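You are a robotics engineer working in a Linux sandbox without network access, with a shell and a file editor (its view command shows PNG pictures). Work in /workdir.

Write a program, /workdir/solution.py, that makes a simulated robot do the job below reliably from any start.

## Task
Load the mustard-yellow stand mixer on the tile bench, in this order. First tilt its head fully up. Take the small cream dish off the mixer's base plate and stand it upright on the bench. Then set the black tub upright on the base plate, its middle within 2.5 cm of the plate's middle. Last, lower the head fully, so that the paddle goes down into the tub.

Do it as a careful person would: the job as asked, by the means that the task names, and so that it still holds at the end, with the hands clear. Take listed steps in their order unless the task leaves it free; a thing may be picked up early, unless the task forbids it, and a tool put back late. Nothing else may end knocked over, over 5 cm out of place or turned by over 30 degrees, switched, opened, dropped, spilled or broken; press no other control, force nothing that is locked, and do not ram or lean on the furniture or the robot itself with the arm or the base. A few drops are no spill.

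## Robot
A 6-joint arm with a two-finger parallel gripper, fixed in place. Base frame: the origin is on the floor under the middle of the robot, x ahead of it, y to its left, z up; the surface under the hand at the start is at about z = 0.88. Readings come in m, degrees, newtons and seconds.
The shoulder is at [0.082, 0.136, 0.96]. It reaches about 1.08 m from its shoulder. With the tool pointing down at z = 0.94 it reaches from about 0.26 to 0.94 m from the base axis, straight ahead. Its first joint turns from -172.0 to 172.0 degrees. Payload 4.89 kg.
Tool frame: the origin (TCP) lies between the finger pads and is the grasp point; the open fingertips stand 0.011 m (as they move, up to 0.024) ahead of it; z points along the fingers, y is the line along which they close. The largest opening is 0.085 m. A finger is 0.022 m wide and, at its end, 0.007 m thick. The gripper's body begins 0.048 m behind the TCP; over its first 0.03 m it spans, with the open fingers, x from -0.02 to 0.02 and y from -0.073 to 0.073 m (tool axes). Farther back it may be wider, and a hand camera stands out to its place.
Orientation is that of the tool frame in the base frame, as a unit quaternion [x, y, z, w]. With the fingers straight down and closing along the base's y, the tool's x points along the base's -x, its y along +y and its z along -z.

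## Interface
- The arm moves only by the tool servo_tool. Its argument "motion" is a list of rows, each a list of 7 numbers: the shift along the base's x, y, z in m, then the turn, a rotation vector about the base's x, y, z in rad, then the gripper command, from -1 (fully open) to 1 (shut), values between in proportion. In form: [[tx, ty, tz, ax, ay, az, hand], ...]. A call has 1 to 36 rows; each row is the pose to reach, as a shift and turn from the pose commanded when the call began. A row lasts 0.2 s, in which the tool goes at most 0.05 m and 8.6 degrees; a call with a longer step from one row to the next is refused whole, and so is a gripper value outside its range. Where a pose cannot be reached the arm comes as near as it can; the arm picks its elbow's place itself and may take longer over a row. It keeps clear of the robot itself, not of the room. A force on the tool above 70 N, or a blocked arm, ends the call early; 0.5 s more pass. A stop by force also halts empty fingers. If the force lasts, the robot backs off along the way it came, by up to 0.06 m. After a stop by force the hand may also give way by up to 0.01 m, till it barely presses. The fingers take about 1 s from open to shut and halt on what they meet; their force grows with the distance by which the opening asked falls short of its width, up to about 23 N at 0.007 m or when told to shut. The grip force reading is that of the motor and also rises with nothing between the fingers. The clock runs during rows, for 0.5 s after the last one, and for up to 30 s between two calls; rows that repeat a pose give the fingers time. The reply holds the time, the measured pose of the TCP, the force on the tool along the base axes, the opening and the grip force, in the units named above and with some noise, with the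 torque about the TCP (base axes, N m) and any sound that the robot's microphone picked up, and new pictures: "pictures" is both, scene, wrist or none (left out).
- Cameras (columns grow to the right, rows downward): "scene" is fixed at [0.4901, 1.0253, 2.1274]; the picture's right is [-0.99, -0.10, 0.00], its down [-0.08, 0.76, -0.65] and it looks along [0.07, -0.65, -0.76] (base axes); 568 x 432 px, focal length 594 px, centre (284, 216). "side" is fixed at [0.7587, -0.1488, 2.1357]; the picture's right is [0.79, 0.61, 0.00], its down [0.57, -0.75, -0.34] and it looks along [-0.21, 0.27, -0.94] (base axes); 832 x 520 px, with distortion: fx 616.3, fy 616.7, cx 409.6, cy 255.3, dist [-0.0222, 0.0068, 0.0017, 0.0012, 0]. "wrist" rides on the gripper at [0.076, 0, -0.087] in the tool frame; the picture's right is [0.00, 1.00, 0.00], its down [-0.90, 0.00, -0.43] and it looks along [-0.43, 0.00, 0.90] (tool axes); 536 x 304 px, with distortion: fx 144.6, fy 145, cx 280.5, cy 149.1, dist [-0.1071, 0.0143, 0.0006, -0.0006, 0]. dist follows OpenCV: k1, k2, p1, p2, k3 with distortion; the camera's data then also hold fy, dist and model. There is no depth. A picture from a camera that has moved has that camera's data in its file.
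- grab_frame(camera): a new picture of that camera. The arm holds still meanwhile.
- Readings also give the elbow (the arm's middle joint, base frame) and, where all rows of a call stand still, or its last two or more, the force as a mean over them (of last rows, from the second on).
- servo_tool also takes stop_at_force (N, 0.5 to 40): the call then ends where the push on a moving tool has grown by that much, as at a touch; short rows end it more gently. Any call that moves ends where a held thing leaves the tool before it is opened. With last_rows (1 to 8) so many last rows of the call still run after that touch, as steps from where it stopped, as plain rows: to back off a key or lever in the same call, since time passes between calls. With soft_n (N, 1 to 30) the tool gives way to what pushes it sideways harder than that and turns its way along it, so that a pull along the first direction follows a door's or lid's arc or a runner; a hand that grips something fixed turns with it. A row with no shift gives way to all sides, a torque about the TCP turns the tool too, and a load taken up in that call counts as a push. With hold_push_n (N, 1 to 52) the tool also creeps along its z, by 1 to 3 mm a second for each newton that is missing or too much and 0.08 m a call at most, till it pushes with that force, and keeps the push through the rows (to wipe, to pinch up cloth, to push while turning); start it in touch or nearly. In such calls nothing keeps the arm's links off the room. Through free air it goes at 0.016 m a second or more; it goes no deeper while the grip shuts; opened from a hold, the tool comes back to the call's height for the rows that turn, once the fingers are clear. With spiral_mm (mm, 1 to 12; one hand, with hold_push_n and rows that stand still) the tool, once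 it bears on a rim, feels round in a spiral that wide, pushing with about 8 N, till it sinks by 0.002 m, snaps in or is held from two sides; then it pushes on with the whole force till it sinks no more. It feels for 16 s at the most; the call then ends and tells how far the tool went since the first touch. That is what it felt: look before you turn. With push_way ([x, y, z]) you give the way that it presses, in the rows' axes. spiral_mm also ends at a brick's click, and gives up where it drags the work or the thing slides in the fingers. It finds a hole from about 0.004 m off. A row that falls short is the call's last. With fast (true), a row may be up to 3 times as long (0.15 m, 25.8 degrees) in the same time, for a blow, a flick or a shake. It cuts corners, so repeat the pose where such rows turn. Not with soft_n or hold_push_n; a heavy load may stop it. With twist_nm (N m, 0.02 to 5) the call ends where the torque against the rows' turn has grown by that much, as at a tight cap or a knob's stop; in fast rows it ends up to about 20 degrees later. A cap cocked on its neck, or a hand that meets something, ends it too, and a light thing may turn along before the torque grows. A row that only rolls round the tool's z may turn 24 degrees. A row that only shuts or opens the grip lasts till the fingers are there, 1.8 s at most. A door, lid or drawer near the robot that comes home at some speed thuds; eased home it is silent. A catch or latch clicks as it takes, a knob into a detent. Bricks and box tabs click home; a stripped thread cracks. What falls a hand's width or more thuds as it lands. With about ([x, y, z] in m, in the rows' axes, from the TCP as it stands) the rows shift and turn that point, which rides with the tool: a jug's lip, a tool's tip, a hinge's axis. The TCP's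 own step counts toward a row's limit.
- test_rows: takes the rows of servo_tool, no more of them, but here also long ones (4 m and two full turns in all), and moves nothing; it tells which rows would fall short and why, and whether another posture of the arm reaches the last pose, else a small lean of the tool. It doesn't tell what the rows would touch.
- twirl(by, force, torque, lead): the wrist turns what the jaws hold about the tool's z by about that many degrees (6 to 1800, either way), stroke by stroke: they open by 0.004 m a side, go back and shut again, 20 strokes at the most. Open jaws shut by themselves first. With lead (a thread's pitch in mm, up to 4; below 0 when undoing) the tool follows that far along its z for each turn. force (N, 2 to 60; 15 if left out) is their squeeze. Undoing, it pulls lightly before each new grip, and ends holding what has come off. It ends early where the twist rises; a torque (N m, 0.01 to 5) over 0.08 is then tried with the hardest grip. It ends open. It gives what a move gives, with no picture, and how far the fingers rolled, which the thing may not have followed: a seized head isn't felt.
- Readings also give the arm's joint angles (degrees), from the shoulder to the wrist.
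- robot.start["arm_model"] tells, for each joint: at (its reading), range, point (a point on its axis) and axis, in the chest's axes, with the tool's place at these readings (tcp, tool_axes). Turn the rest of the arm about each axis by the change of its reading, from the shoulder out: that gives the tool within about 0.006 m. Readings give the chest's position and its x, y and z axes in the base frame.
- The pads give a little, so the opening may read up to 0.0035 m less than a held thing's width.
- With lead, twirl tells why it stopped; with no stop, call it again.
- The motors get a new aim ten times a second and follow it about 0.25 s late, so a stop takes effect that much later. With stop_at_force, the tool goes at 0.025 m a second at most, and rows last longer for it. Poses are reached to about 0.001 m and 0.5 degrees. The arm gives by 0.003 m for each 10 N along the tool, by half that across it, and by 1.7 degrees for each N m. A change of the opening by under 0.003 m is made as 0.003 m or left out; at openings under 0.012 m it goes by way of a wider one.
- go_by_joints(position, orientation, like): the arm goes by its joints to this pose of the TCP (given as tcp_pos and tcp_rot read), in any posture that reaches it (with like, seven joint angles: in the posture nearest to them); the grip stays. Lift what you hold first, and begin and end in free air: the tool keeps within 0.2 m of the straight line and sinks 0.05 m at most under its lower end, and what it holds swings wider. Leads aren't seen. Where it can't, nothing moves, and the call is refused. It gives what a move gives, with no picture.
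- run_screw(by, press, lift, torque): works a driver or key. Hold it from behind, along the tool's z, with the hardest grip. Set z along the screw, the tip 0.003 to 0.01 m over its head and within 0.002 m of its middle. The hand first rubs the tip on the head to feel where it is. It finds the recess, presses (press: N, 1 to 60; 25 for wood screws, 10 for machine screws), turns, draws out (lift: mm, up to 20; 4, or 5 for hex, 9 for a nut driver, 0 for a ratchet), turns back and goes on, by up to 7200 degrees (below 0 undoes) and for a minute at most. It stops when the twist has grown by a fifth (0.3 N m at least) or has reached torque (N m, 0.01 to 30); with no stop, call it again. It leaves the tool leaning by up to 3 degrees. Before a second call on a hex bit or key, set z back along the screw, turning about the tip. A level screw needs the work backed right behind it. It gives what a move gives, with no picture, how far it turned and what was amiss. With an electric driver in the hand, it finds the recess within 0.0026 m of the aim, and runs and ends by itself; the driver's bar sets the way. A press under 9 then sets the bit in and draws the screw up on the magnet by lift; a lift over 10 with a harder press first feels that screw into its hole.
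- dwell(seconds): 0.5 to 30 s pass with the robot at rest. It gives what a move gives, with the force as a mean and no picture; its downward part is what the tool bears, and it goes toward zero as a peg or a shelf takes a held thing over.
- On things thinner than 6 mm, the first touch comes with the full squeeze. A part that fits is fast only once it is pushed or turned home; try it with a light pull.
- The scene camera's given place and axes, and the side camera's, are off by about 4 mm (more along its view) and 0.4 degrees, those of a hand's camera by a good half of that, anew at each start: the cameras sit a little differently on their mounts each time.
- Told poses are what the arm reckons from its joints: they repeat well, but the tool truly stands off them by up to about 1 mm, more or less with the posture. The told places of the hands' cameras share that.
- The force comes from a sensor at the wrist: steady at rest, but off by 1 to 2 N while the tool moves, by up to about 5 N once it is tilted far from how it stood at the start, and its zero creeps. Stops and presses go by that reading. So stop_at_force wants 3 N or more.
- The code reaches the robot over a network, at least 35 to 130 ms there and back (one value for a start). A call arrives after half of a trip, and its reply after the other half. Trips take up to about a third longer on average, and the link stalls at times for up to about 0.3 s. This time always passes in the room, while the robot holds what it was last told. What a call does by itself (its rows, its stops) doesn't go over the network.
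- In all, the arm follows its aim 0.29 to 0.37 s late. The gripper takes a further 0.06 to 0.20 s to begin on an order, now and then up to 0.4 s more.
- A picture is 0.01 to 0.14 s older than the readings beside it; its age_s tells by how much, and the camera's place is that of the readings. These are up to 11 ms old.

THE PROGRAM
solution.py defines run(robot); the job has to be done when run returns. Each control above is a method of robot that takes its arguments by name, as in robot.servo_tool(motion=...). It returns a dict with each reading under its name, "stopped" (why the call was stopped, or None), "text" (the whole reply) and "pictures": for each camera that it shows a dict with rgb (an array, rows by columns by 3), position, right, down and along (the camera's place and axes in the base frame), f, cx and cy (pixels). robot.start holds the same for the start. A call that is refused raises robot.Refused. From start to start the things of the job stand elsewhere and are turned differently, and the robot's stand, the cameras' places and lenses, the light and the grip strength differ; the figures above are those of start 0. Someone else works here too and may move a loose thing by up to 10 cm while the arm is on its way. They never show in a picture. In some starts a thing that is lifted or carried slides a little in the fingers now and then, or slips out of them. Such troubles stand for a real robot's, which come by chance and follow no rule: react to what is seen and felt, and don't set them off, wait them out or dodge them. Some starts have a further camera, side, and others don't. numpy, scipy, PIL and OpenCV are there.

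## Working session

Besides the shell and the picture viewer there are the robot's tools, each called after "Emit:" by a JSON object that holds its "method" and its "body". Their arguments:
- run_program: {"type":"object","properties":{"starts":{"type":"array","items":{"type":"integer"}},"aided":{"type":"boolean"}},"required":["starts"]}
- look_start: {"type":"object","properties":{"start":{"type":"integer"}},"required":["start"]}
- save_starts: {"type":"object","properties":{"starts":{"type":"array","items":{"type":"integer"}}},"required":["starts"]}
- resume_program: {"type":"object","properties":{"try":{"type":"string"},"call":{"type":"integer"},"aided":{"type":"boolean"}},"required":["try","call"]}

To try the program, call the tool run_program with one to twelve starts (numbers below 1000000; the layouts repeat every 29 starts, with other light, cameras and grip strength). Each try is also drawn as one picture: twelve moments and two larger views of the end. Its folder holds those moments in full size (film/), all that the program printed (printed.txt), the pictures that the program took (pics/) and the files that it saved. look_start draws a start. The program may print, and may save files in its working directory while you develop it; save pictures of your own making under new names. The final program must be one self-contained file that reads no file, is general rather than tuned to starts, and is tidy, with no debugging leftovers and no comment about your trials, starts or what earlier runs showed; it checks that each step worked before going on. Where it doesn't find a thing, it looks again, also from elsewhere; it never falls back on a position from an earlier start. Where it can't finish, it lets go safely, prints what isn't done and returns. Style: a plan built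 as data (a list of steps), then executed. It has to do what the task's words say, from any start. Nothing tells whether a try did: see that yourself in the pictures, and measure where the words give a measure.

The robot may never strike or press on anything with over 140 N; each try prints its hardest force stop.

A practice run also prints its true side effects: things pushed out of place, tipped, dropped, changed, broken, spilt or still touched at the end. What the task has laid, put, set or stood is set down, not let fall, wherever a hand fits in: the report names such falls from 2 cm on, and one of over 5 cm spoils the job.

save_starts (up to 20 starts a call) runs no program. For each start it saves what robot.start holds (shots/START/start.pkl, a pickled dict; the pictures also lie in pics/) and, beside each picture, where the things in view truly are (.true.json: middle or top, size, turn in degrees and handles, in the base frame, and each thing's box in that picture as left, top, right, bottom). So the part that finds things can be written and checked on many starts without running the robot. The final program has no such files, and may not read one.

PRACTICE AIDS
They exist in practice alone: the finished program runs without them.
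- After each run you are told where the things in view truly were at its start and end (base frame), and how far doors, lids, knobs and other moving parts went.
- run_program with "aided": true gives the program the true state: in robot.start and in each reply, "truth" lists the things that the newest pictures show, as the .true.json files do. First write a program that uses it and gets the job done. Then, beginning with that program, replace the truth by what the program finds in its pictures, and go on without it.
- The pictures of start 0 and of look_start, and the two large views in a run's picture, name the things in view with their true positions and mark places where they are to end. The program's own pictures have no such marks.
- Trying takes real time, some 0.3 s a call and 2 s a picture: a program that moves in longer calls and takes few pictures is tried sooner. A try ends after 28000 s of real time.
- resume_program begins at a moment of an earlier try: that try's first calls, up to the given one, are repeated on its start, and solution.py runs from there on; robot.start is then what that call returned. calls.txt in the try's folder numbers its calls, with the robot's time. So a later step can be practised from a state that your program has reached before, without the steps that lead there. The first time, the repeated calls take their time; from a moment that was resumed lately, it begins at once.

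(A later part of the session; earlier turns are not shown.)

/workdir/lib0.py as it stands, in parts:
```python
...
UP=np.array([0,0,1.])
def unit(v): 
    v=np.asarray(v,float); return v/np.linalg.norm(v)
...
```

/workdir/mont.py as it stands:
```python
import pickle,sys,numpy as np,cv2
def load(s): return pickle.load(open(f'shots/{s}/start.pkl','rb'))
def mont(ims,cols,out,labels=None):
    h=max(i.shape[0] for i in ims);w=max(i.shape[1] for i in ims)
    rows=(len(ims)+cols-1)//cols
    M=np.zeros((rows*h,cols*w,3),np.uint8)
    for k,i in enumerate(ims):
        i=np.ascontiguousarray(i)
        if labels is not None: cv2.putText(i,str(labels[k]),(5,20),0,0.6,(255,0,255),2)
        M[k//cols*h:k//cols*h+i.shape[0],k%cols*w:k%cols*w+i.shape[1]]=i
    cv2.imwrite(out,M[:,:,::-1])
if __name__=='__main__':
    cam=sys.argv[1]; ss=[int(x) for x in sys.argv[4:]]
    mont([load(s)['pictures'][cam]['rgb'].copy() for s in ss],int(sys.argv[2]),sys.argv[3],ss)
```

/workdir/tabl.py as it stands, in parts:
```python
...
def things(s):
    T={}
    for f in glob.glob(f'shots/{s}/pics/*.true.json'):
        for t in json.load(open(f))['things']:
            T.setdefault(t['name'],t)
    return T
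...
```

```bash
cd /workdir; ls runs/003_start0 runs/003_start0/pics | head -80; head -32 runs/003_start0/printed.txt
```

```text
runs/003_start0:
calls.txt
film
film.png
pics
printed.txt
shots.pkl
solution.py

runs/003_start0/pics:
000_scene.json
000_scene.png
000_side.json
000_side.png
000_wrist.json
000_wrist.png
002_wrist.json
002_wrist.png
004_wrist.json
004_wrist.png
006_wrist.json
006_wrist.png
007_scene.json
007_scene.png
011_wrist.json
011_wrist.png
012_scene.json
012_scene.png
015_wrist.json
015_wrist.png
018_wrist.json
018_wrist.png
020_wrist.json
020_wrist.png
021_scene.json
021_scene.png
028_scene.json
028_scene.png
035_scene.json
035_scene.png
042_scene.json
042_scene.png
049_scene.json
049_scene.png
053_wrist.json
053_wrist.png
054_scene.json
054_scene.png
057_wrist.json
057_wrist.png
058_scene.json
058_scene.png
059_side.json
059_side.png
062_scene.json
062_scene.png
[{'name': 'grout mixer head', 'centre': [0.758, 0.28, 1.175], 'handles': [[0.59, 0.28, 1.18]], 'moves': 'turns', 'axis': [0.0, 1.0, 0.0], 'pivot': [0.89, 0.28, 1.13], 'now': -0.0, 'shut_open': [0.0, 65.0]}, {'name': 'ramekin', 'centre': [0.7, 0.28, 0.923], 'size': [0.09, 0.088, 0.046], 'yaw': 180.0,
v t 2.9 p [0.4803, 0.2803, 1.2195] F [1.6, 1.5, 0.1] T [-0.19, 0.17, -0.11] w 0.0853 0.1 q [23.9, -12.6, 0.0, 101.3, 116.4, 101.5, 21.4] None
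v t 4.4 p [0.5302, 0.2793, 1.1006] F [2.0, 2.8, 0.6] T [-0.32, 0.24, -0.26] w 0.0853 0.0 q [23.1, -5.3, 0.0, 119.3, 151.9, 104.7, 17.9] None
(array([ 19.84377948, -20.27125261,   0.        , 127.9081127 ,
       172.78232561,  98.02708013,  98.33033778]), np.float64(0.35996103295994386))
pre t 9.6 p [0.4828, 0.2597, 1.2306] F [3.0, 3.5, 0.0] T [-0.2, 0.14, -0.41] w 0.0853 0.0 q [19.7, -20.4, 0.0, 127.8, 172.6, 97.7, 98.2] None
in t 15.2 p [0.5909, 0.28, 1.1806] F [2.4, 3.4, 0.0] T [-0.17, 0.06, -0.45] w 0.0452 0.0 q [17.7, 0.6, 0.0, 123.1, 194.0, 96.8, 96.0] None
shut t 16.9 p [0.5906, 0.2801, 1.1804] F [2.1, 3.4, 0.4] T [-0.3, 0.12, -0.43] w 0.0155 22.7 q [17.7, 0.6, 0.0, 123.1, 194.0, 96.8, 95.9] None
th3 t 18.3 p [0.5923, 0.2799, 1.1893] F [-3.1, 1.7, -13.8] T [-0.3, 0.2, -0.36] w 0.0155 22.8 q [17.5, -0.5, 0.0, 121.8, 190.3, 96.4, 96.1] None
th6 t 19.9 p [0.5969, 0.28, 1.2112] F [-3.5, 1.9, -13.6] T [-0.27, 0.19, -0.35] w 0.0155 22.7 q [17.3, -1.7, 0.0, 119.2, 186.7, 96.1, 96.0] None
th9 t 21.3 p [0.601, 0.28, 1.2268] F [-3.2, 1.4, -13.4] T [-0.26, 0.19, -0.36] w 0.0155 22.9 q [17.1, -2.2, 0.0, 117.2, 184.2, 96.0, 96.0] None
th12 t 22.6 p [0.6062, 0.2801, 1.2417] F [-5.2, 1.2, -11.9] T [-0.38, 0.24, -0.39] w 0.0155 23.0 q [16.9, -2.7, 0.0, 114.7, 180.3, 95.8, 96.3] None
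th15 t 23.9 p [0.6124, 0.2801, 1.2561] F [-6.9, 2.2, -11.5] T [-0.3, 0.22, -0.3] w 0.0155 22.7 q [16.4, -2.8, 0.0, 112.5, 178.0, 95.1, 96.1] None
[('grout mixer head', 15.0)]
th18 t 25.4 p [0.6199, 0.28, 1.2714] F [-8.8, 2.3, -9.9] T [-0.19, 0.1, -0.22] w 0.0155 22.8 q [16.1, -2.7, 0.0, 109.6, 174.5, 94.9, 96.3] None
th21 t 26.7 p [0.6278, 0.2801, 1.285] F [-9.2, 2.5, -9.1] T [-0.27, 0.2, -0.26] w 0.0155 23.1 q [15.7, -2.5, 0.0, 106.9, 171.4, 94.3, 96.3] None
th24 t 28.0 p [0.6363, 0.2802, 1.2977] F [-9.2, 2.3, -8.4] T [-0.19, 0.22, -0.22] w 0.0155 22.8 q [15.6, -1.8, 0.0, 104.3, 169.4, 94.5, 96.2] None
th27 t 29.3 p [0.6459, 0.2801, 1.3112] F [-7.4, 3.6, -8.4] T [-0.14, 0.24, -0.43] w 0.0155 22.6 q [15.2, -1.1, 0.0, 100.9, 165.7, 94.0, 96.2] None
th30 t 30.7 p [0.6554, 0.2801, 1.3226] F [-8.3, 2.3, -9.3] T [-0.08, 0.12, -0.51] w 0.0155 22.7 q [14.6, -0.4, 0.0, 98.4, 163.9, 93.2, 96.0] None
[('grout mixer head', 29.9)]
th33 t 32.2 p [0.6662, 0.2802, 1.335] F [-5.6, 2.8, -9.1] T [-0.13, 0.3, -0.39] w 0.0155 22.5 q [14.2, 0.7, 0.0, 95.4, 161.9, 92.8, 95.9] None
th36 t 33.5 p [0.6772, 0.2801, 1.3465] F [-5.5, 3.1, -9.1] T [-0.16, 0.22, -0.5] w 0.0155 23.0 q [14.2, 2.0, 0.0, 91.7, 158.4, 93.3, 96.1] None
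th39 t 34.8 p [0.6884, 0.28, 1.3574] F [-6.1, 4.0, -9.6] T [-0.07, 0.21, -0.5] w 0.0155 22.8 q [13.6, 3.2, 0.0, 88.8, 156.7, 92.4, 95.9] None
th42 t 36.2 p [0.7005, 0.28, 1.3679] F [-4.8, 4.5, -10.1] T [-0.06, 0.25, -0.52] w 0.0155 23.3 q [13.1, 4.6, 0.0, 85.4, 154.2, 91.5, 95.9] None
th45 t 37.5 p [0.7132, 0.28, 1.3777] F [-5.9, 4.3, -9.3] T [0.0, 0.24, -0.5] w 0.0155 23.4 q [12.8, 6.2, 0.0, 81.8, 151.6, 91.4, 95.9] None
[('grout mixer head', 45.1)]
th48 t 38.9 p [0.7256, 0.2799, 1.3865] F [-6.3, 3.7, -8.6] T [0.02, 0.21, -0.5] w 0.0155 22.6 q [12.6, 7.9, 0.0, 78.7, 150.1, 91.3, 95.8] None
th51 t 40.3 p [0.7405, 0.2802, 1.3954] F [-6.3, 5.2, -7.1] T [0.04, 0.35, -0.63] w 0.0155 22.7 q [12.1, 9.9, 0.0, 74.3, 147.0, 90.9, 95.6] None
th54 t 41.6 p [0.7537, 0.28, 1.4023] F [-6.7, 4.3, -7.5] T [-0.03, 0.29, -0.58] w 0.0155 22.9 q [11.7, 11.8, 0.0, 70.8, 144.8, 90.2, 95.7] None
th57 t 42.9 p [0.7687, 0.2799, 1.409] F [-6.4, 4.4, -7.1] T [0.0, 0.27, -0.55] w 0.0155 23.0 q [11.5, 14.0, 0.0, 66.7, 142.5, 90.3, 95.6] None
th60 t 44.3 p [0.7836, 0.2802, 1.4148] F [-6.2, 2.8, -6.4] T [0.01, 0.36, -0.62] w 0.0155 23.2 q [11.2, 16.2, 0.0, 63.2, 141.1, 90.1, 95.4] None
[('grout mixer head', 60.1)]
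```

View /workdir/runs/003_start0/film.png

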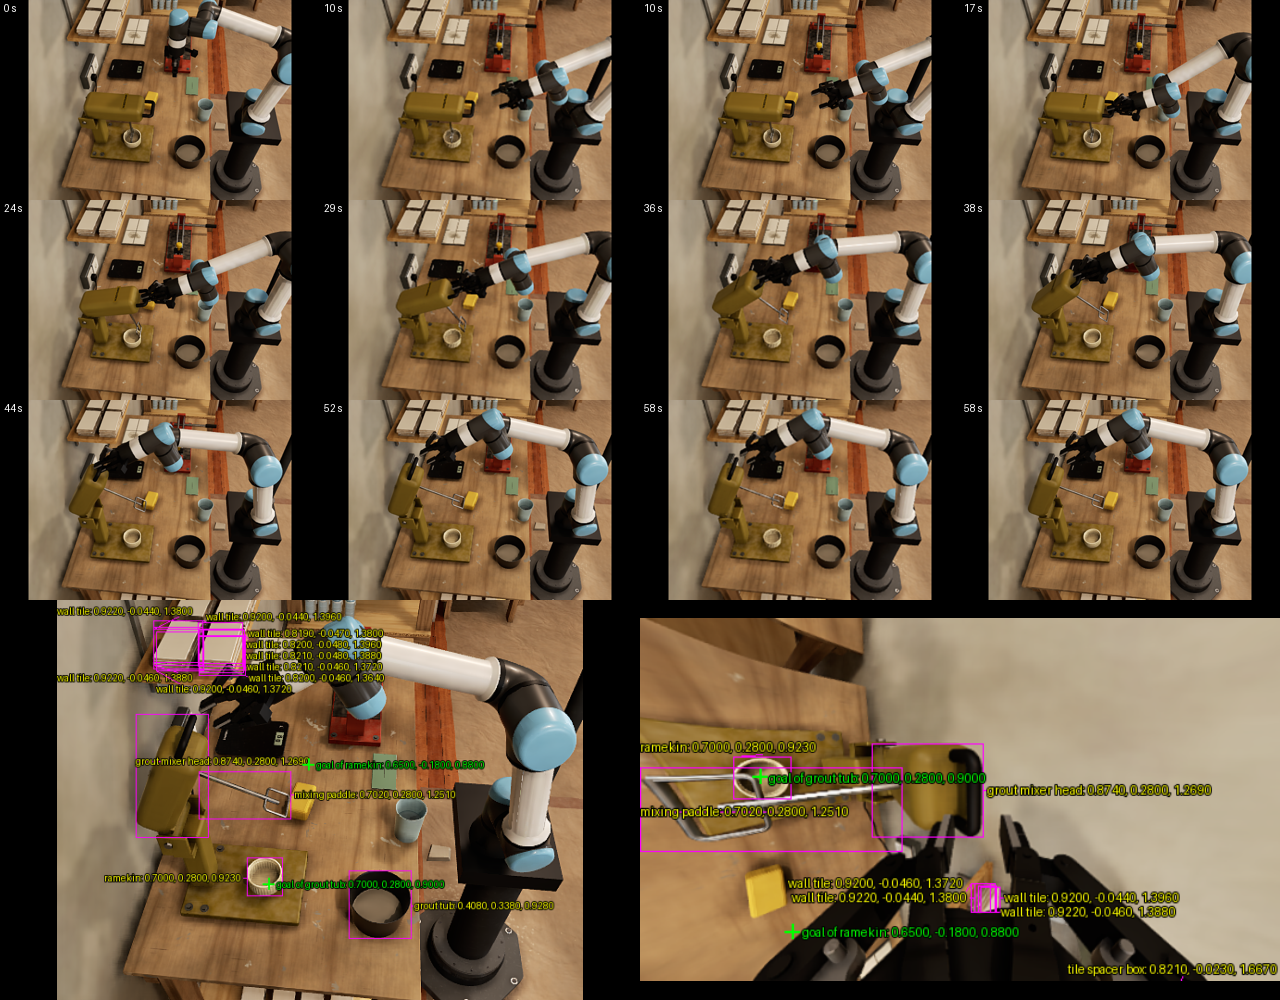

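```bash
cd /workdir; cat > showshots.py <<'E'
import sys,pickle
from mont import *
S=pickle.load(open(sys.argv[1]+'/shots.pkl','rb')); cam=sys.argv[2]; sc=float(sys.argv[3]); cols=int(sys.argv[4]); tags=sys.argv[5:]
S=[s for s in S if s['cam']==cam and (not tags or s['tag'] in tags)]
mont([cv2.resize(s['pic']['rgb'],None,fx=sc,fy=sc,interpolation=cv2.INTER_CUBIC) for s in S],cols,'v/a.png',[s['tag'] for s in S])
E
python3 showshots.py runs/003_start0 wrist 1.7 2 down1 p30 p40 pre12 pre5 shut top after
```

```text
(no output)
```

View /workdir/v/a.png

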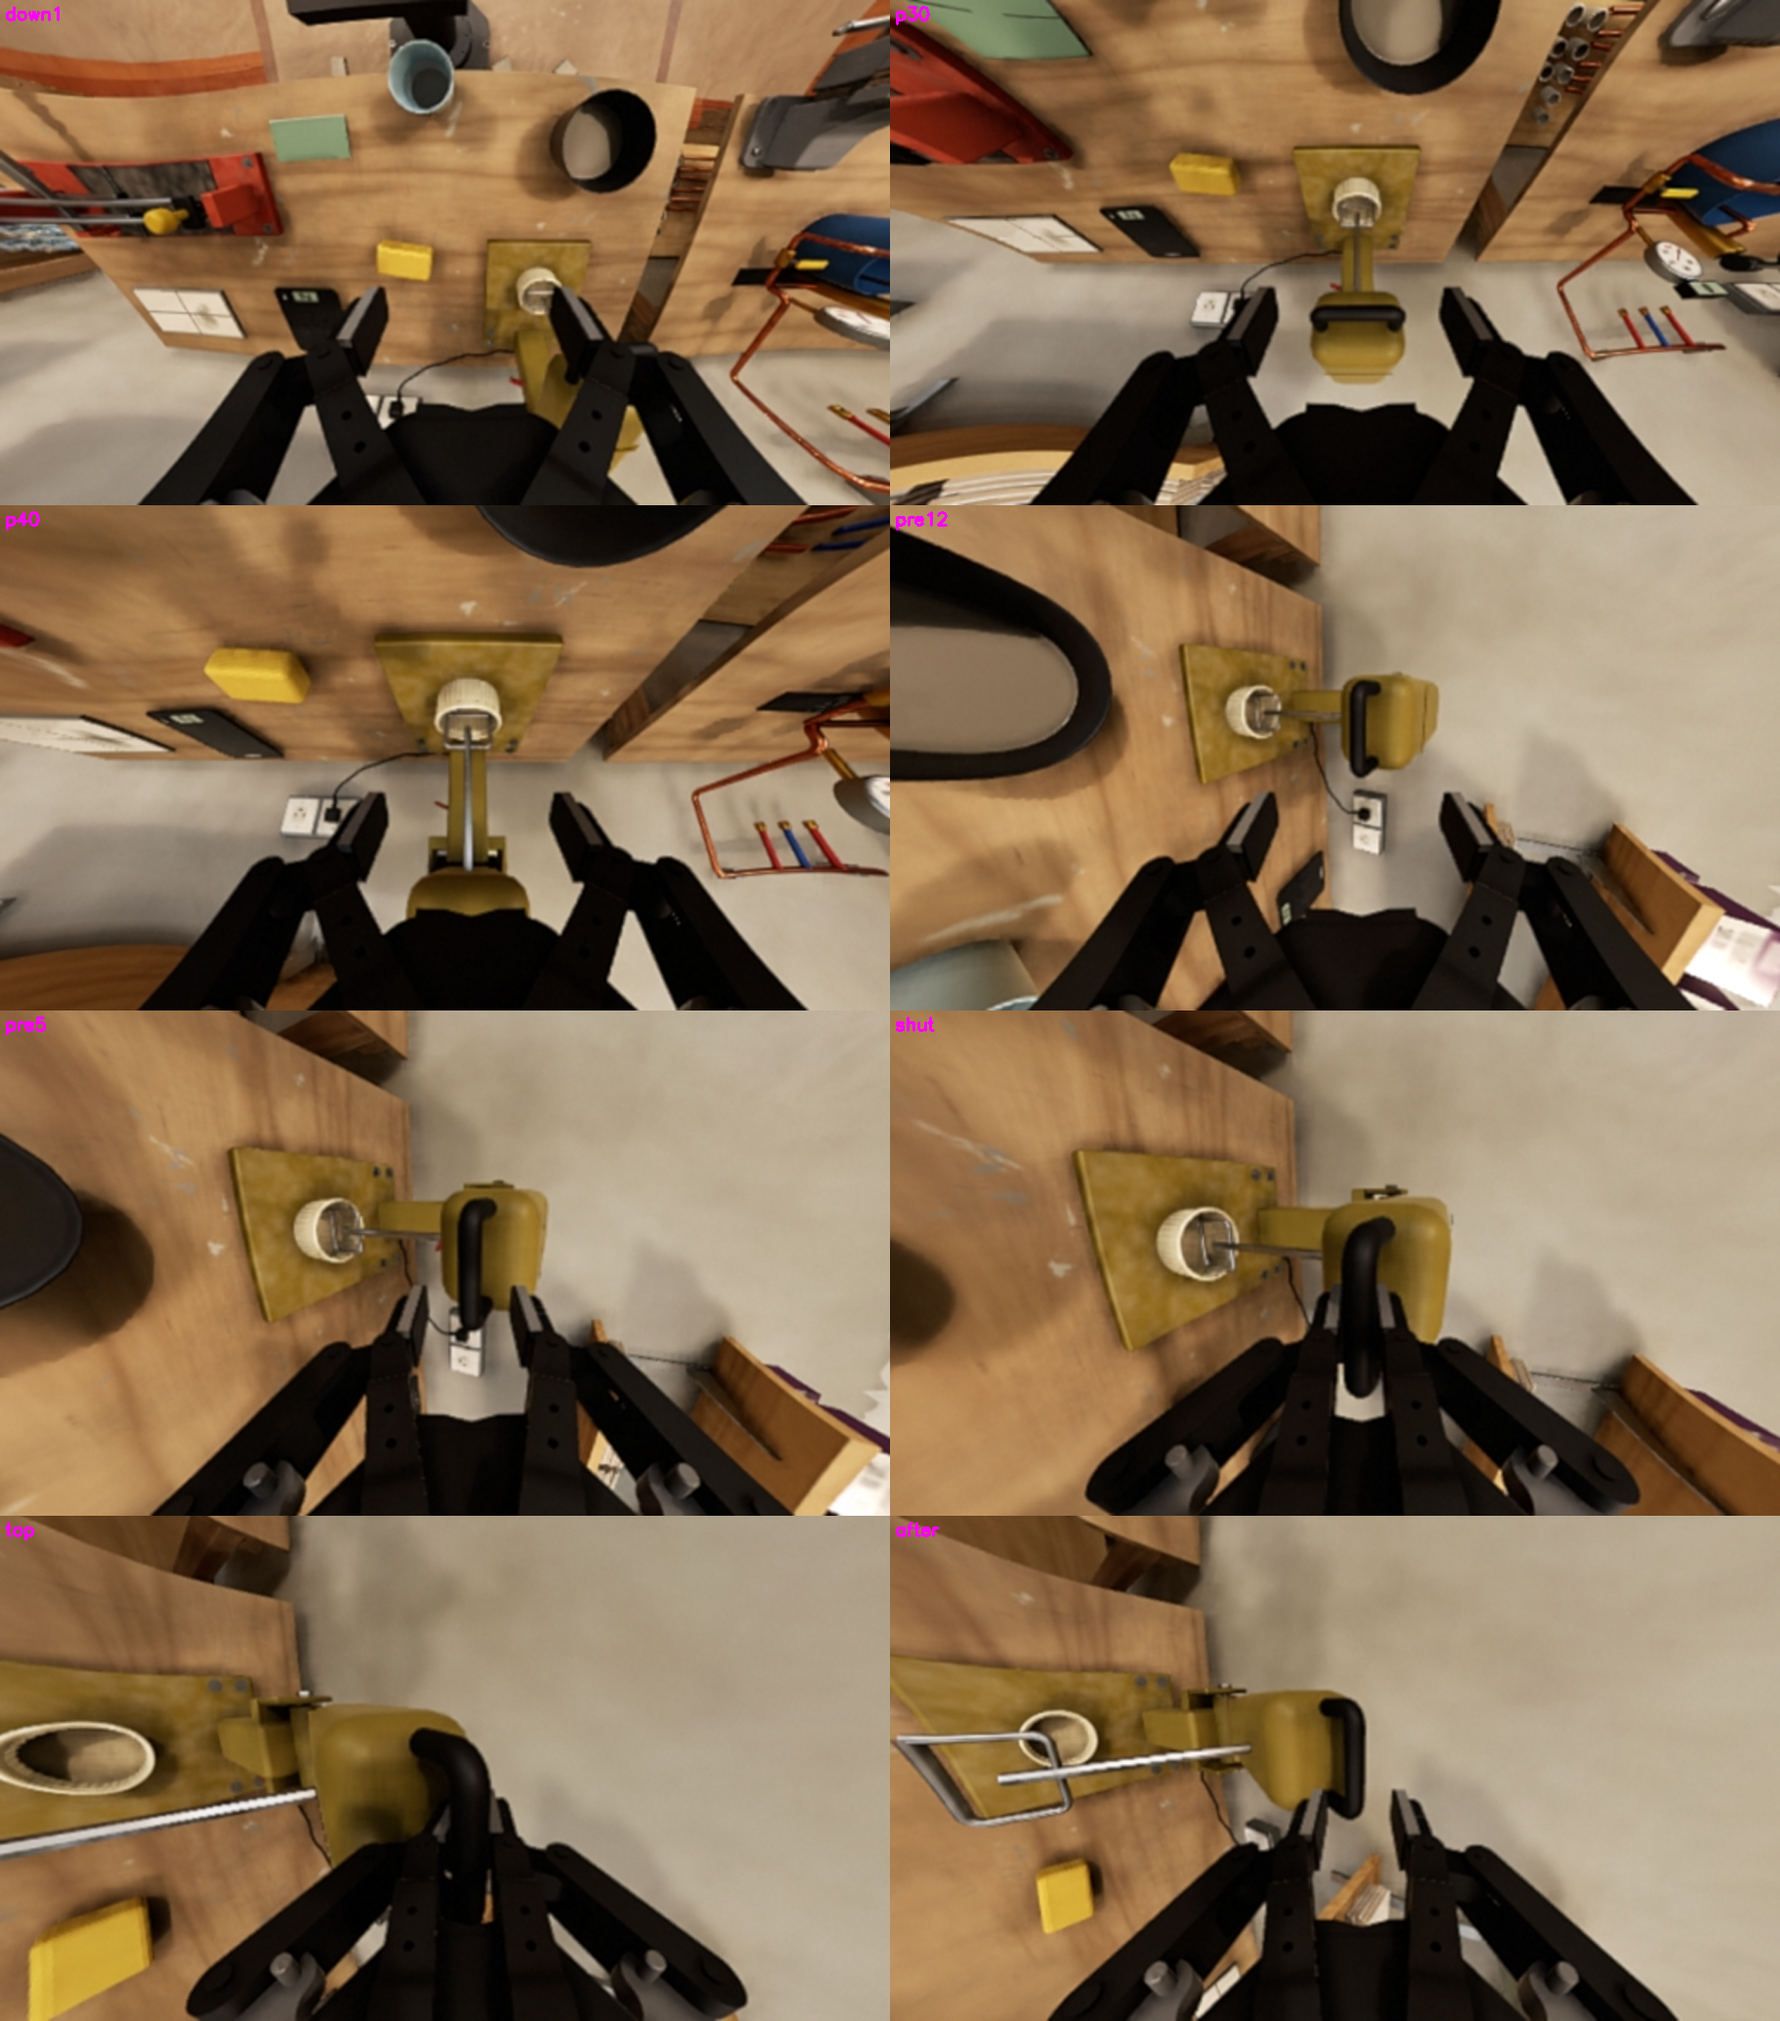

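```bash
cd /workdir; cat > geo.py <<'E'
import numpy as np, cv2, json, pickle
from lib0 import *
class View:
    def __init__(s,pic):
        s.rgb=pic['rgb']; s.c=np.array(pic['position'],float); s.A=np.array([pic['right'],pic['down'],pic['along']],float)
        s.f=np.array([pic['f'],pic.get('fy',pic['f'])]); s.pp=np.array([pic['cx'],pic['cy']]); s.d=np.array(pic.get('dist',np.zeros(5)),float)
    def px(s,P):
        q=(np.asarray(P,float)-s.c)@s.A.T; x,y=q[...,0]/q[...,2],q[...,1]/q[...,2]; k1,k2,p1,p2,k3=s.d; r=x*x+y*y; g=1+r*(k1+r*(k2+r*k3))
        return np.stack([x*g+2*p1*x*y+p2*(r+2*x*x),y*g+p1*(r+2*y*y)+2*p2*x*y],-1)*s.f+s.pp-0.5
    def ray(s,uv):
        K=np.array([[s.f[0],0,s.pp[0]-.5],[0,s.f[1],s.pp[1]-.5],[0,0,1]])
        n=cv2.undistortPointsIter(np.array(uv,float).reshape(-1,1,2),K,s.d,None,None,(3,100,1e-9)).reshape(-1,2)
        return np.c_[n,np.ones(len(n))]@s.A
    def at_z(s,uv,z):
        r=s.ray(uv); return s.c+r*((z-s.c[2])/r[:,2:])
def truth_frame(seed):
    from tabl import things
    T=things(seed); h=T['grout mixer head']; ax=unit(h['axis']); ex=np.cross(ax,UP); o=np.array(T['grout mixer base']['top']); o[2]=0
    return o,np.column_stack([ex,ax,UP]),T
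E
python3 - <<'E'
from geo import *
from mont import *
S={s['tag']+s['cam']:s for s in pickle.load(open('runs/003_start0/shots.pkl','rb'))}
o=np.array([.7,.28,0])
# orthographic re-projections onto chosen planes, with a 1 cm / 5 cm grid
def ortho(v,org,e1,e2,r1,r2,res=0.0006):
    a=np.arange(r1[0],r1[1],res); b=np.arange(r2[1],r2[0],-res); Ag,Bg=np.meshgrid(a,b)
    P=org+Ag[...,None]*np.array(e1)+Bg[...,None]*np.array(e2); uv=v.px(P).astype(np.float32)
    im=cv2.remap(v.rgb,uv[...,0],uv[...,1],cv2.INTER_CUBIC)
    for g in np.arange(-1,2,0.05):
        if r1[0]<g<r1[1]: x=int((g-r1[0])/res); cv2.line(im,(x,0),(x,im.shape[0]),(0,0,255),1); cv2.putText(im,'%.2f'%g,(x+2,im.shape[0]-4),0,.4,(255,255,255))
        if r2[0]<g<r2[1]: y=int((r2[1]-g)/res); cv2.line(im,(0,y),(im.shape[1],y),(0,0,255),1); cv2.putText(im,'%.2f'%g,(2,y-2),0,.4,(255,255,255))
    return im
ims=[]
for t in ['p30wrist','shutwrist','afterscene']:
    ims.append(ortho(View(S[t]['pic']),o+[0,0,.9],[1,0,0],[0,1,0],(-.13,.25),(-.17,.17)))
for sd in (13,10,15):
    o2,A,T=truth_frame(sd); v=View(load(sd)['pictures']['scene']); sg=1 if (v.c-o2)@A[:,1]>0 else -1
    ims.append(ortho(v,o2+A[:,1]*sg*0.055,A[:,0],[0,0,1],(-.13,.25),(.93,1.27)))
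mont(ims,3,'v/a.png')
E
```

```text
(no output)
```

View /workdir/v/a.png

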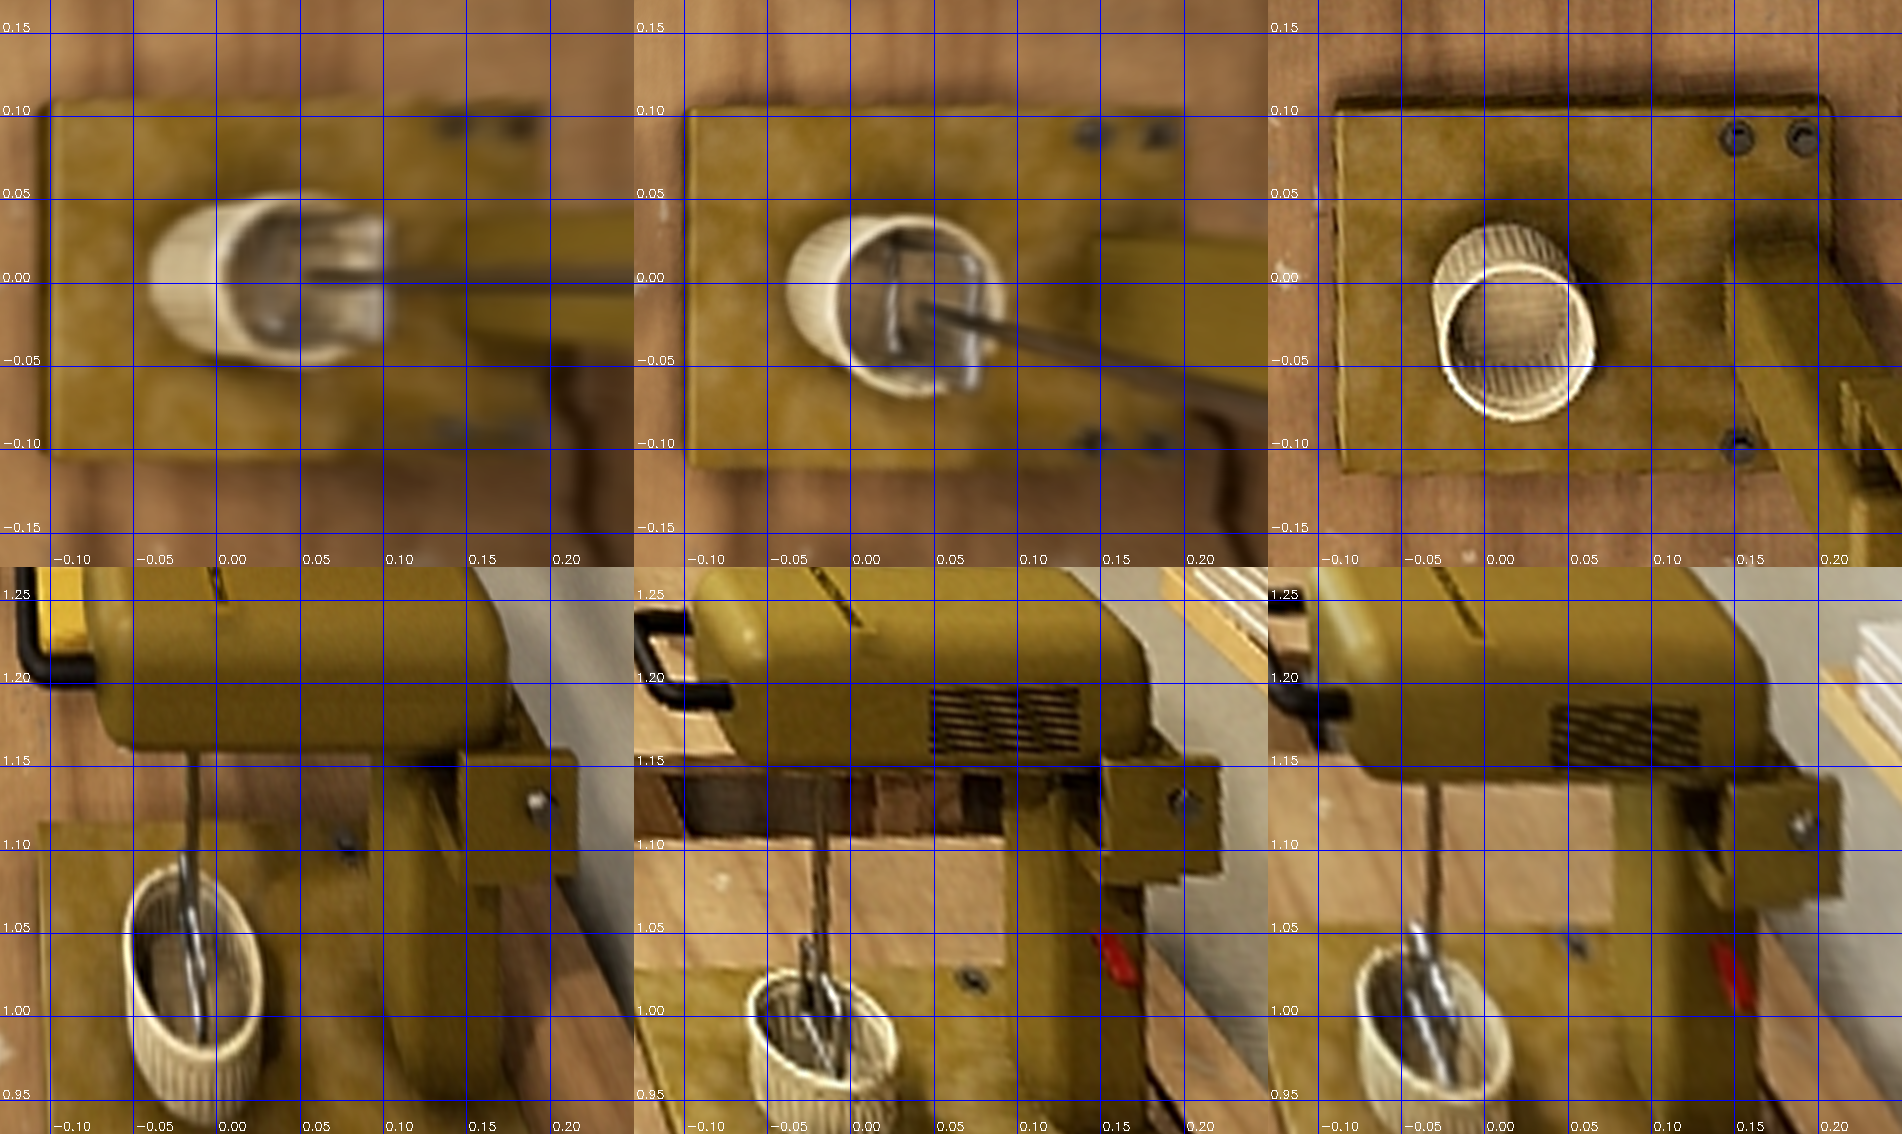

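```bash
cd /workdir; python3 - <<'E'
from geo import *
from mont import *
rows=[]
for s in range(40):
    o,A,T=truth_frame(s); d=load(s)
    for cam in ['scene','side']:
        v=View(d['pictures'][cam]); im=cv2.GaussianBlur(v.rgb.astype(np.float32),(0,0),1)
        def col(P):
            uv=v.px(np.array(P)).round().astype(int); ok=(uv[:,0]>=0)&(uv[:,0]<im.shape[1])&(uv[:,1]>=0)&(uv[:,1]<im.shape[0])
            return np.median(im[uv[ok,1],uv[ok,0]],0) if ok.any() else np.full(3,np.nan)
        M=lambda L:o+np.array(L)@A.T
        head=col(M([[x,y,1.225] for x in (-.03,.05,.08,.11) for y in (-.02,0,.02)]))
        plate=col(M([[-.08,y,.9] for y in np.linspace(-.09,.09,9)]))
        wood=col(M([[x,y,.88] for x in (-.2,-.15) for y in np.linspace(-.45,.2,12)]))
        sp=col(M([[-.06,-.28,.925]]))
        t=np.array(T['grout tub']['centre']); gr=col([[t[0],t[1],.92]])
        f=lambda c:'%3d %3d %3d (%.2f %.2f)'%(*np.nan_to_num(c),np.log((c[0]+4)/(c[1]+4)),np.log((c[1]+4)/(c[2]+4)))
        if cam=='scene' : print(s,cam[:2],'H',f(head),'P',f(plate),'W',f(wood),'S',f(sp),'G',f(gr))
E
python3 - <<'E'
import sys; sys.path.insert(0,'/workdir')
import os; os.chdir('/workdir')
from mont import *
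ims=[]
for s,c in [(7,'scene'),(16,'scene'),(19,'scene'),(27,'scene'),(24,'scene'),(33,'scene'),(7,'wrist'),(24,'wrist'),(12,'wrist')]:
    im=cv2.GaussianBlur(load(s)['pictures'][c]['rgb'].astype(np.float32),(0,0),0.8)+6
    L=np.log(im); y=(L[...,1]-L[...,2])-1.6*(L[...,0]-L[...,1])
    ims.append(cv2.applyColorMap(np.clip((y+.3)*170,0,255).astype(np.uint8),cv2.COLORMAP_TURBO)[...,::-1])
mont(ims,3,'v/a.png')
E
```

```text
0 sc H 112  82  22 (0.29 1.18) P 137 101  40 (0.29 0.86) W 169 125  78 (0.29 0.45) S 215 172  55 (0.22 1.08) G 127 104  78 (0.19 0.27)
1 sc H 131  97  29 (0.29 1.11) P 165 128  52 (0.25 0.85) W 182 136  86 (0.28 0.45) S 213 178  58 (0.18 1.07) G 163 136 106 (0.17 0.24)
2 sc H 146 108  32 (0.30 1.11) P 157 121  57 (0.25 0.72) W 199 159 103 (0.22 0.42) S 240 200  69 (0.17 1.02) G 198 176 143 (0.12 0.20)
3 sc H 106  77  22 (0.30 1.15) P  91  65  26 (0.31 0.83) W 151 111  65 (0.30 0.50) S 205 169  53 (0.19 1.10) G 124 103  76 (0.18 0.29)
4 sc H 163 122  39 (0.28 1.06) P 176 136  57 (0.25 0.83) W 172 125  79 (0.31 0.44) S 236 196  73 (0.18 0.95) G 190 168 141 (0.12 0.17)
5 sc H 134  99  34 (0.29 0.99) P 157 123  57 (0.24 0.72) W 156 119  74 (0.26 0.46) S 100  75  33 (0.27 0.75) G 154 124  90 (0.21 0.31)
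6 sc H 105  79  21 (0.27 1.19) P 116  88  25 (0.26 1.16) W 146 111  68 (0.26 0.46) S 195 166  52 (0.16 1.09) G 110  95  69 (0.14 0.30)
7 sc H 130  96  31 (0.29 1.05) P 144 108  45 (0.27 0.82) W 170 123  79 (0.32 0.42) S 226 179  60 (0.23 1.05) G 101  83  64 (0.19 0.24)
8 sc H 123  91  26 (0.29 1.14) P 127  94  31 (0.29 1.02) W 152 111  64 (0.31 0.52) S 211 174  54 (0.19 1.12) G 152 130  96 (0.16 0.29)
9 sc H 115  82  22 (0.33 1.17) P 116  84  28 (0.31 1.01) W 156 107  71 (0.37 0.39) S 216 168  54 (0.24 1.09) G 126 100  74 (0.23 0.29)
10 sc H 162 130  45 (0.22 1.00) P 168 134  54 (0.22 0.87) W 190 152  98 (0.22 0.43) S 234 203  71 (0.14 1.01) G 153 140 114 (0.09 0.19)
11 sc H 132  98  29 (0.29 1.12) P 129  97  37 (0.27 0.90) W 179 130  86 (0.31 0.40) S 242 199  66 (0.20 1.06) G 200 174 139 (0.14 0.22)
12 sc H 160 119  38 (0.28 1.08) P 164 125  47 (0.27 0.91) W 171 125  78 (0.30 0.45) S 236 194  68 (0.19 1.01) G 172 147 117 (0.15 0.22)
13 sc H 130  97  27 (0.29 1.18) P 141 108  43 (0.26 0.86) W 151 107  62 (0.33 0.51) S 220 177  57 (0.21 1.09) G 170 146 110 (0.15 0.27)
14 sc H 151 108  33 (0.32 1.12) P 156 115  37 (0.29 1.05) W 182 132  82 (0.31 0.45) S 243 205  72 (0.17 1.01) G 201 175 135 (0.14 0.25)
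15 sc H 153 121  42 (0.23 0.99) P 155 122  51 (0.24 0.81) W 177 140  87 (0.23 0.46) S 220 190  68 (0.14 0.98) G 153 129  95 (0.16 0.30)
16 sc H 126  86  23 (0.36 1.21) P 101  69  25 (0.36 0.92) W 138  91  52 (0.40 0.54) S 191 138  38 (0.32 1.21) G 148 121  92 (0.20 0.26)
17 sc H 139 103  33 (0.29 1.05) P 148 112  43 (0.26 0.89) W 168 126  83 (0.28 0.39) S 218 183  67 (0.17 0.97) G 138 118  97 (0.16 0.18)
18 sc H 161 116  39 (0.32 1.03) P 179 136  62 (0.27 0.74) W 178 131  81 (0.30 0.46) S 158 117  40 (0.29 1.00) G 159 128  93 (0.20 0.31)
19 sc H  87  62  13 (0.32 1.35) P 104  76  23 (0.29 1.08) W 110  80  45 (0.31 0.53) S 174 132  36 (0.27 1.21) G 116  97  74 (0.17 0.26)
20 sc H 109  72  17 (0.39 1.28) P  94  64  17 (0.36 1.16) W 143  95  55 (0.40 0.51) S 202 144  40 (0.33 1.21) G 114  84  56 (0.29 0.38)
21 sc H 117  83  21 (0.33 1.22) P 131  94  35 (0.32 0.92) W 143  98  55 (0.37 0.55) S 212 156  45 (0.30 1.19) G  23  17   9 (0.25 0.47)
22 sc H 104  78  23 (0.27 1.12) P 112  86  31 (0.25 0.93) W 122  90  56 (0.30 0.45) S 190 150  51 (0.23 1.02) G 106  92  74 (0.14 0.21)
23 sc H 135  93  27 (0.36 1.14) P 150 103  36 (0.36 0.97) W 153 105  64 (0.37 0.47) S 225 171  55 (0.27 1.08) G 116  89  70 (0.25 0.23)
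24 sc H 119  85  22 (0.33 1.23) P  94  66  19 (0.33 1.09) W 136  95  58 (0.35 0.47) S 202 151  43 (0.28 1.18) G 150 120  87 (0.21 0.32)
25 sc H 120  88  22 (0.30 1.24) P 129  95  35 (0.29 0.93) W 139  99  58 (0.33 0.50) S 168 133  51 (0.22 0.90) G 127 107  82 (0.17 0.25)
26 sc H 125  87  23 (0.35 1.20) P 128  88  30 (0.35 1.00) W 158 108  65 (0.37 0.49) S 215 161  50 (0.28 1.12) G 157 127  99 (0.21 0.24)
27 sc H 127  93  29 (0.29 1.08) P 130  95  35 (0.30 0.92) W 159 115  75 (0.32 0.40) S 212 169  59 (0.22 1.01) G 161 139 119 (0.14 0.15)
28 sc H 147 108  31 (0.29 1.15) P 159 121  51 (0.26 0.82) W 187 143  87 (0.26 0.48) S 224 188  63 (0.17 1.05) G 187 164 126 (0.13 0.25)
29 sc H 154 118  38 (0.26 1.07) P 168 131  52 (0.24 0.87) W 203 159 105 (0.23 0.41) S 240 205  76 (0.16 0.96) G 175 156 127 (0.12 0.19)
30 sc H 119  87  25 (0.30 1.14) P 140 104  38 (0.29 0.94) W 172 125  77 (0.31 0.46) S 220 174  53 (0.23 1.14) G 141 117  89 (0.18 0.26)
31 sc H 127  97  31 (0.26 1.05) P 118  89  30 (0.28 0.98) W 154 125  87 (0.20 0.35) S 200 167  60 (0.18 0.97) G 175 160 138 (0.09 0.14)
32 sc H  96  75  23 (0.22 1.06) P  94  74  31 (0.23 0.79) W 139 115  77 (0.18 0.39) S 188 162  56 (0.14 1.02) G 141 127 103 (0.10 0.20)
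33 sc H 103  79  24 (0.25 1.07) P 116  89  35 (0.25 0.85) W 117  94  59 (0.20 0.45) S 180 141  40 (0.24 1.17) G 107  91  70 (0.15 0.24)
34 sc H 127  95  30 (0.28 1.07) P 140 107  45 (0.26 0.81) W 137  98  59 (0.32 0.49) S 205 165  52 (0.21 1.10) G 154 132 101 (0.15 0.26)
35 sc H 140 101  30 (0.31 1.13) P 150 109  36 (0.31 1.02) W 166 120  81 (0.32 0.38) S 226 181  60 (0.22 1.05) G 150 125  98 (0.18 0.23)
36 sc H 153 108  30 (0.33 1.17) P 165 122  51 (0.29 0.83) W 191 140  84 (0.30 0.49) S 237 194  65 (0.20 1.05) G  91  71  49 (0.23 0.35)
37 sc H 106  83  24 (0.23 1.14) P 104  83  28 (0.22 1.00) W 125  96  61 (0.25 0.44) S 193 160  53 (0.18 1.05) G 136 122  99 (0.10 0.20)
38 sc H 128  92  26 (0.32 1.14) P 121  87  32 (0.32 0.92) W 163 113  74 (0.35 0.41) S 223 174  56 (0.24 1.09) G 132 106  83 (0.21 0.23)
39 sc H 112  83  23 (0.29 1.16) P 124  93  35 (0.28 0.91) W 137  97  58 (0.33 0.48) S 201 160  50 (0.22 1.10) G 131 111  88 (0.16 0.22)
```

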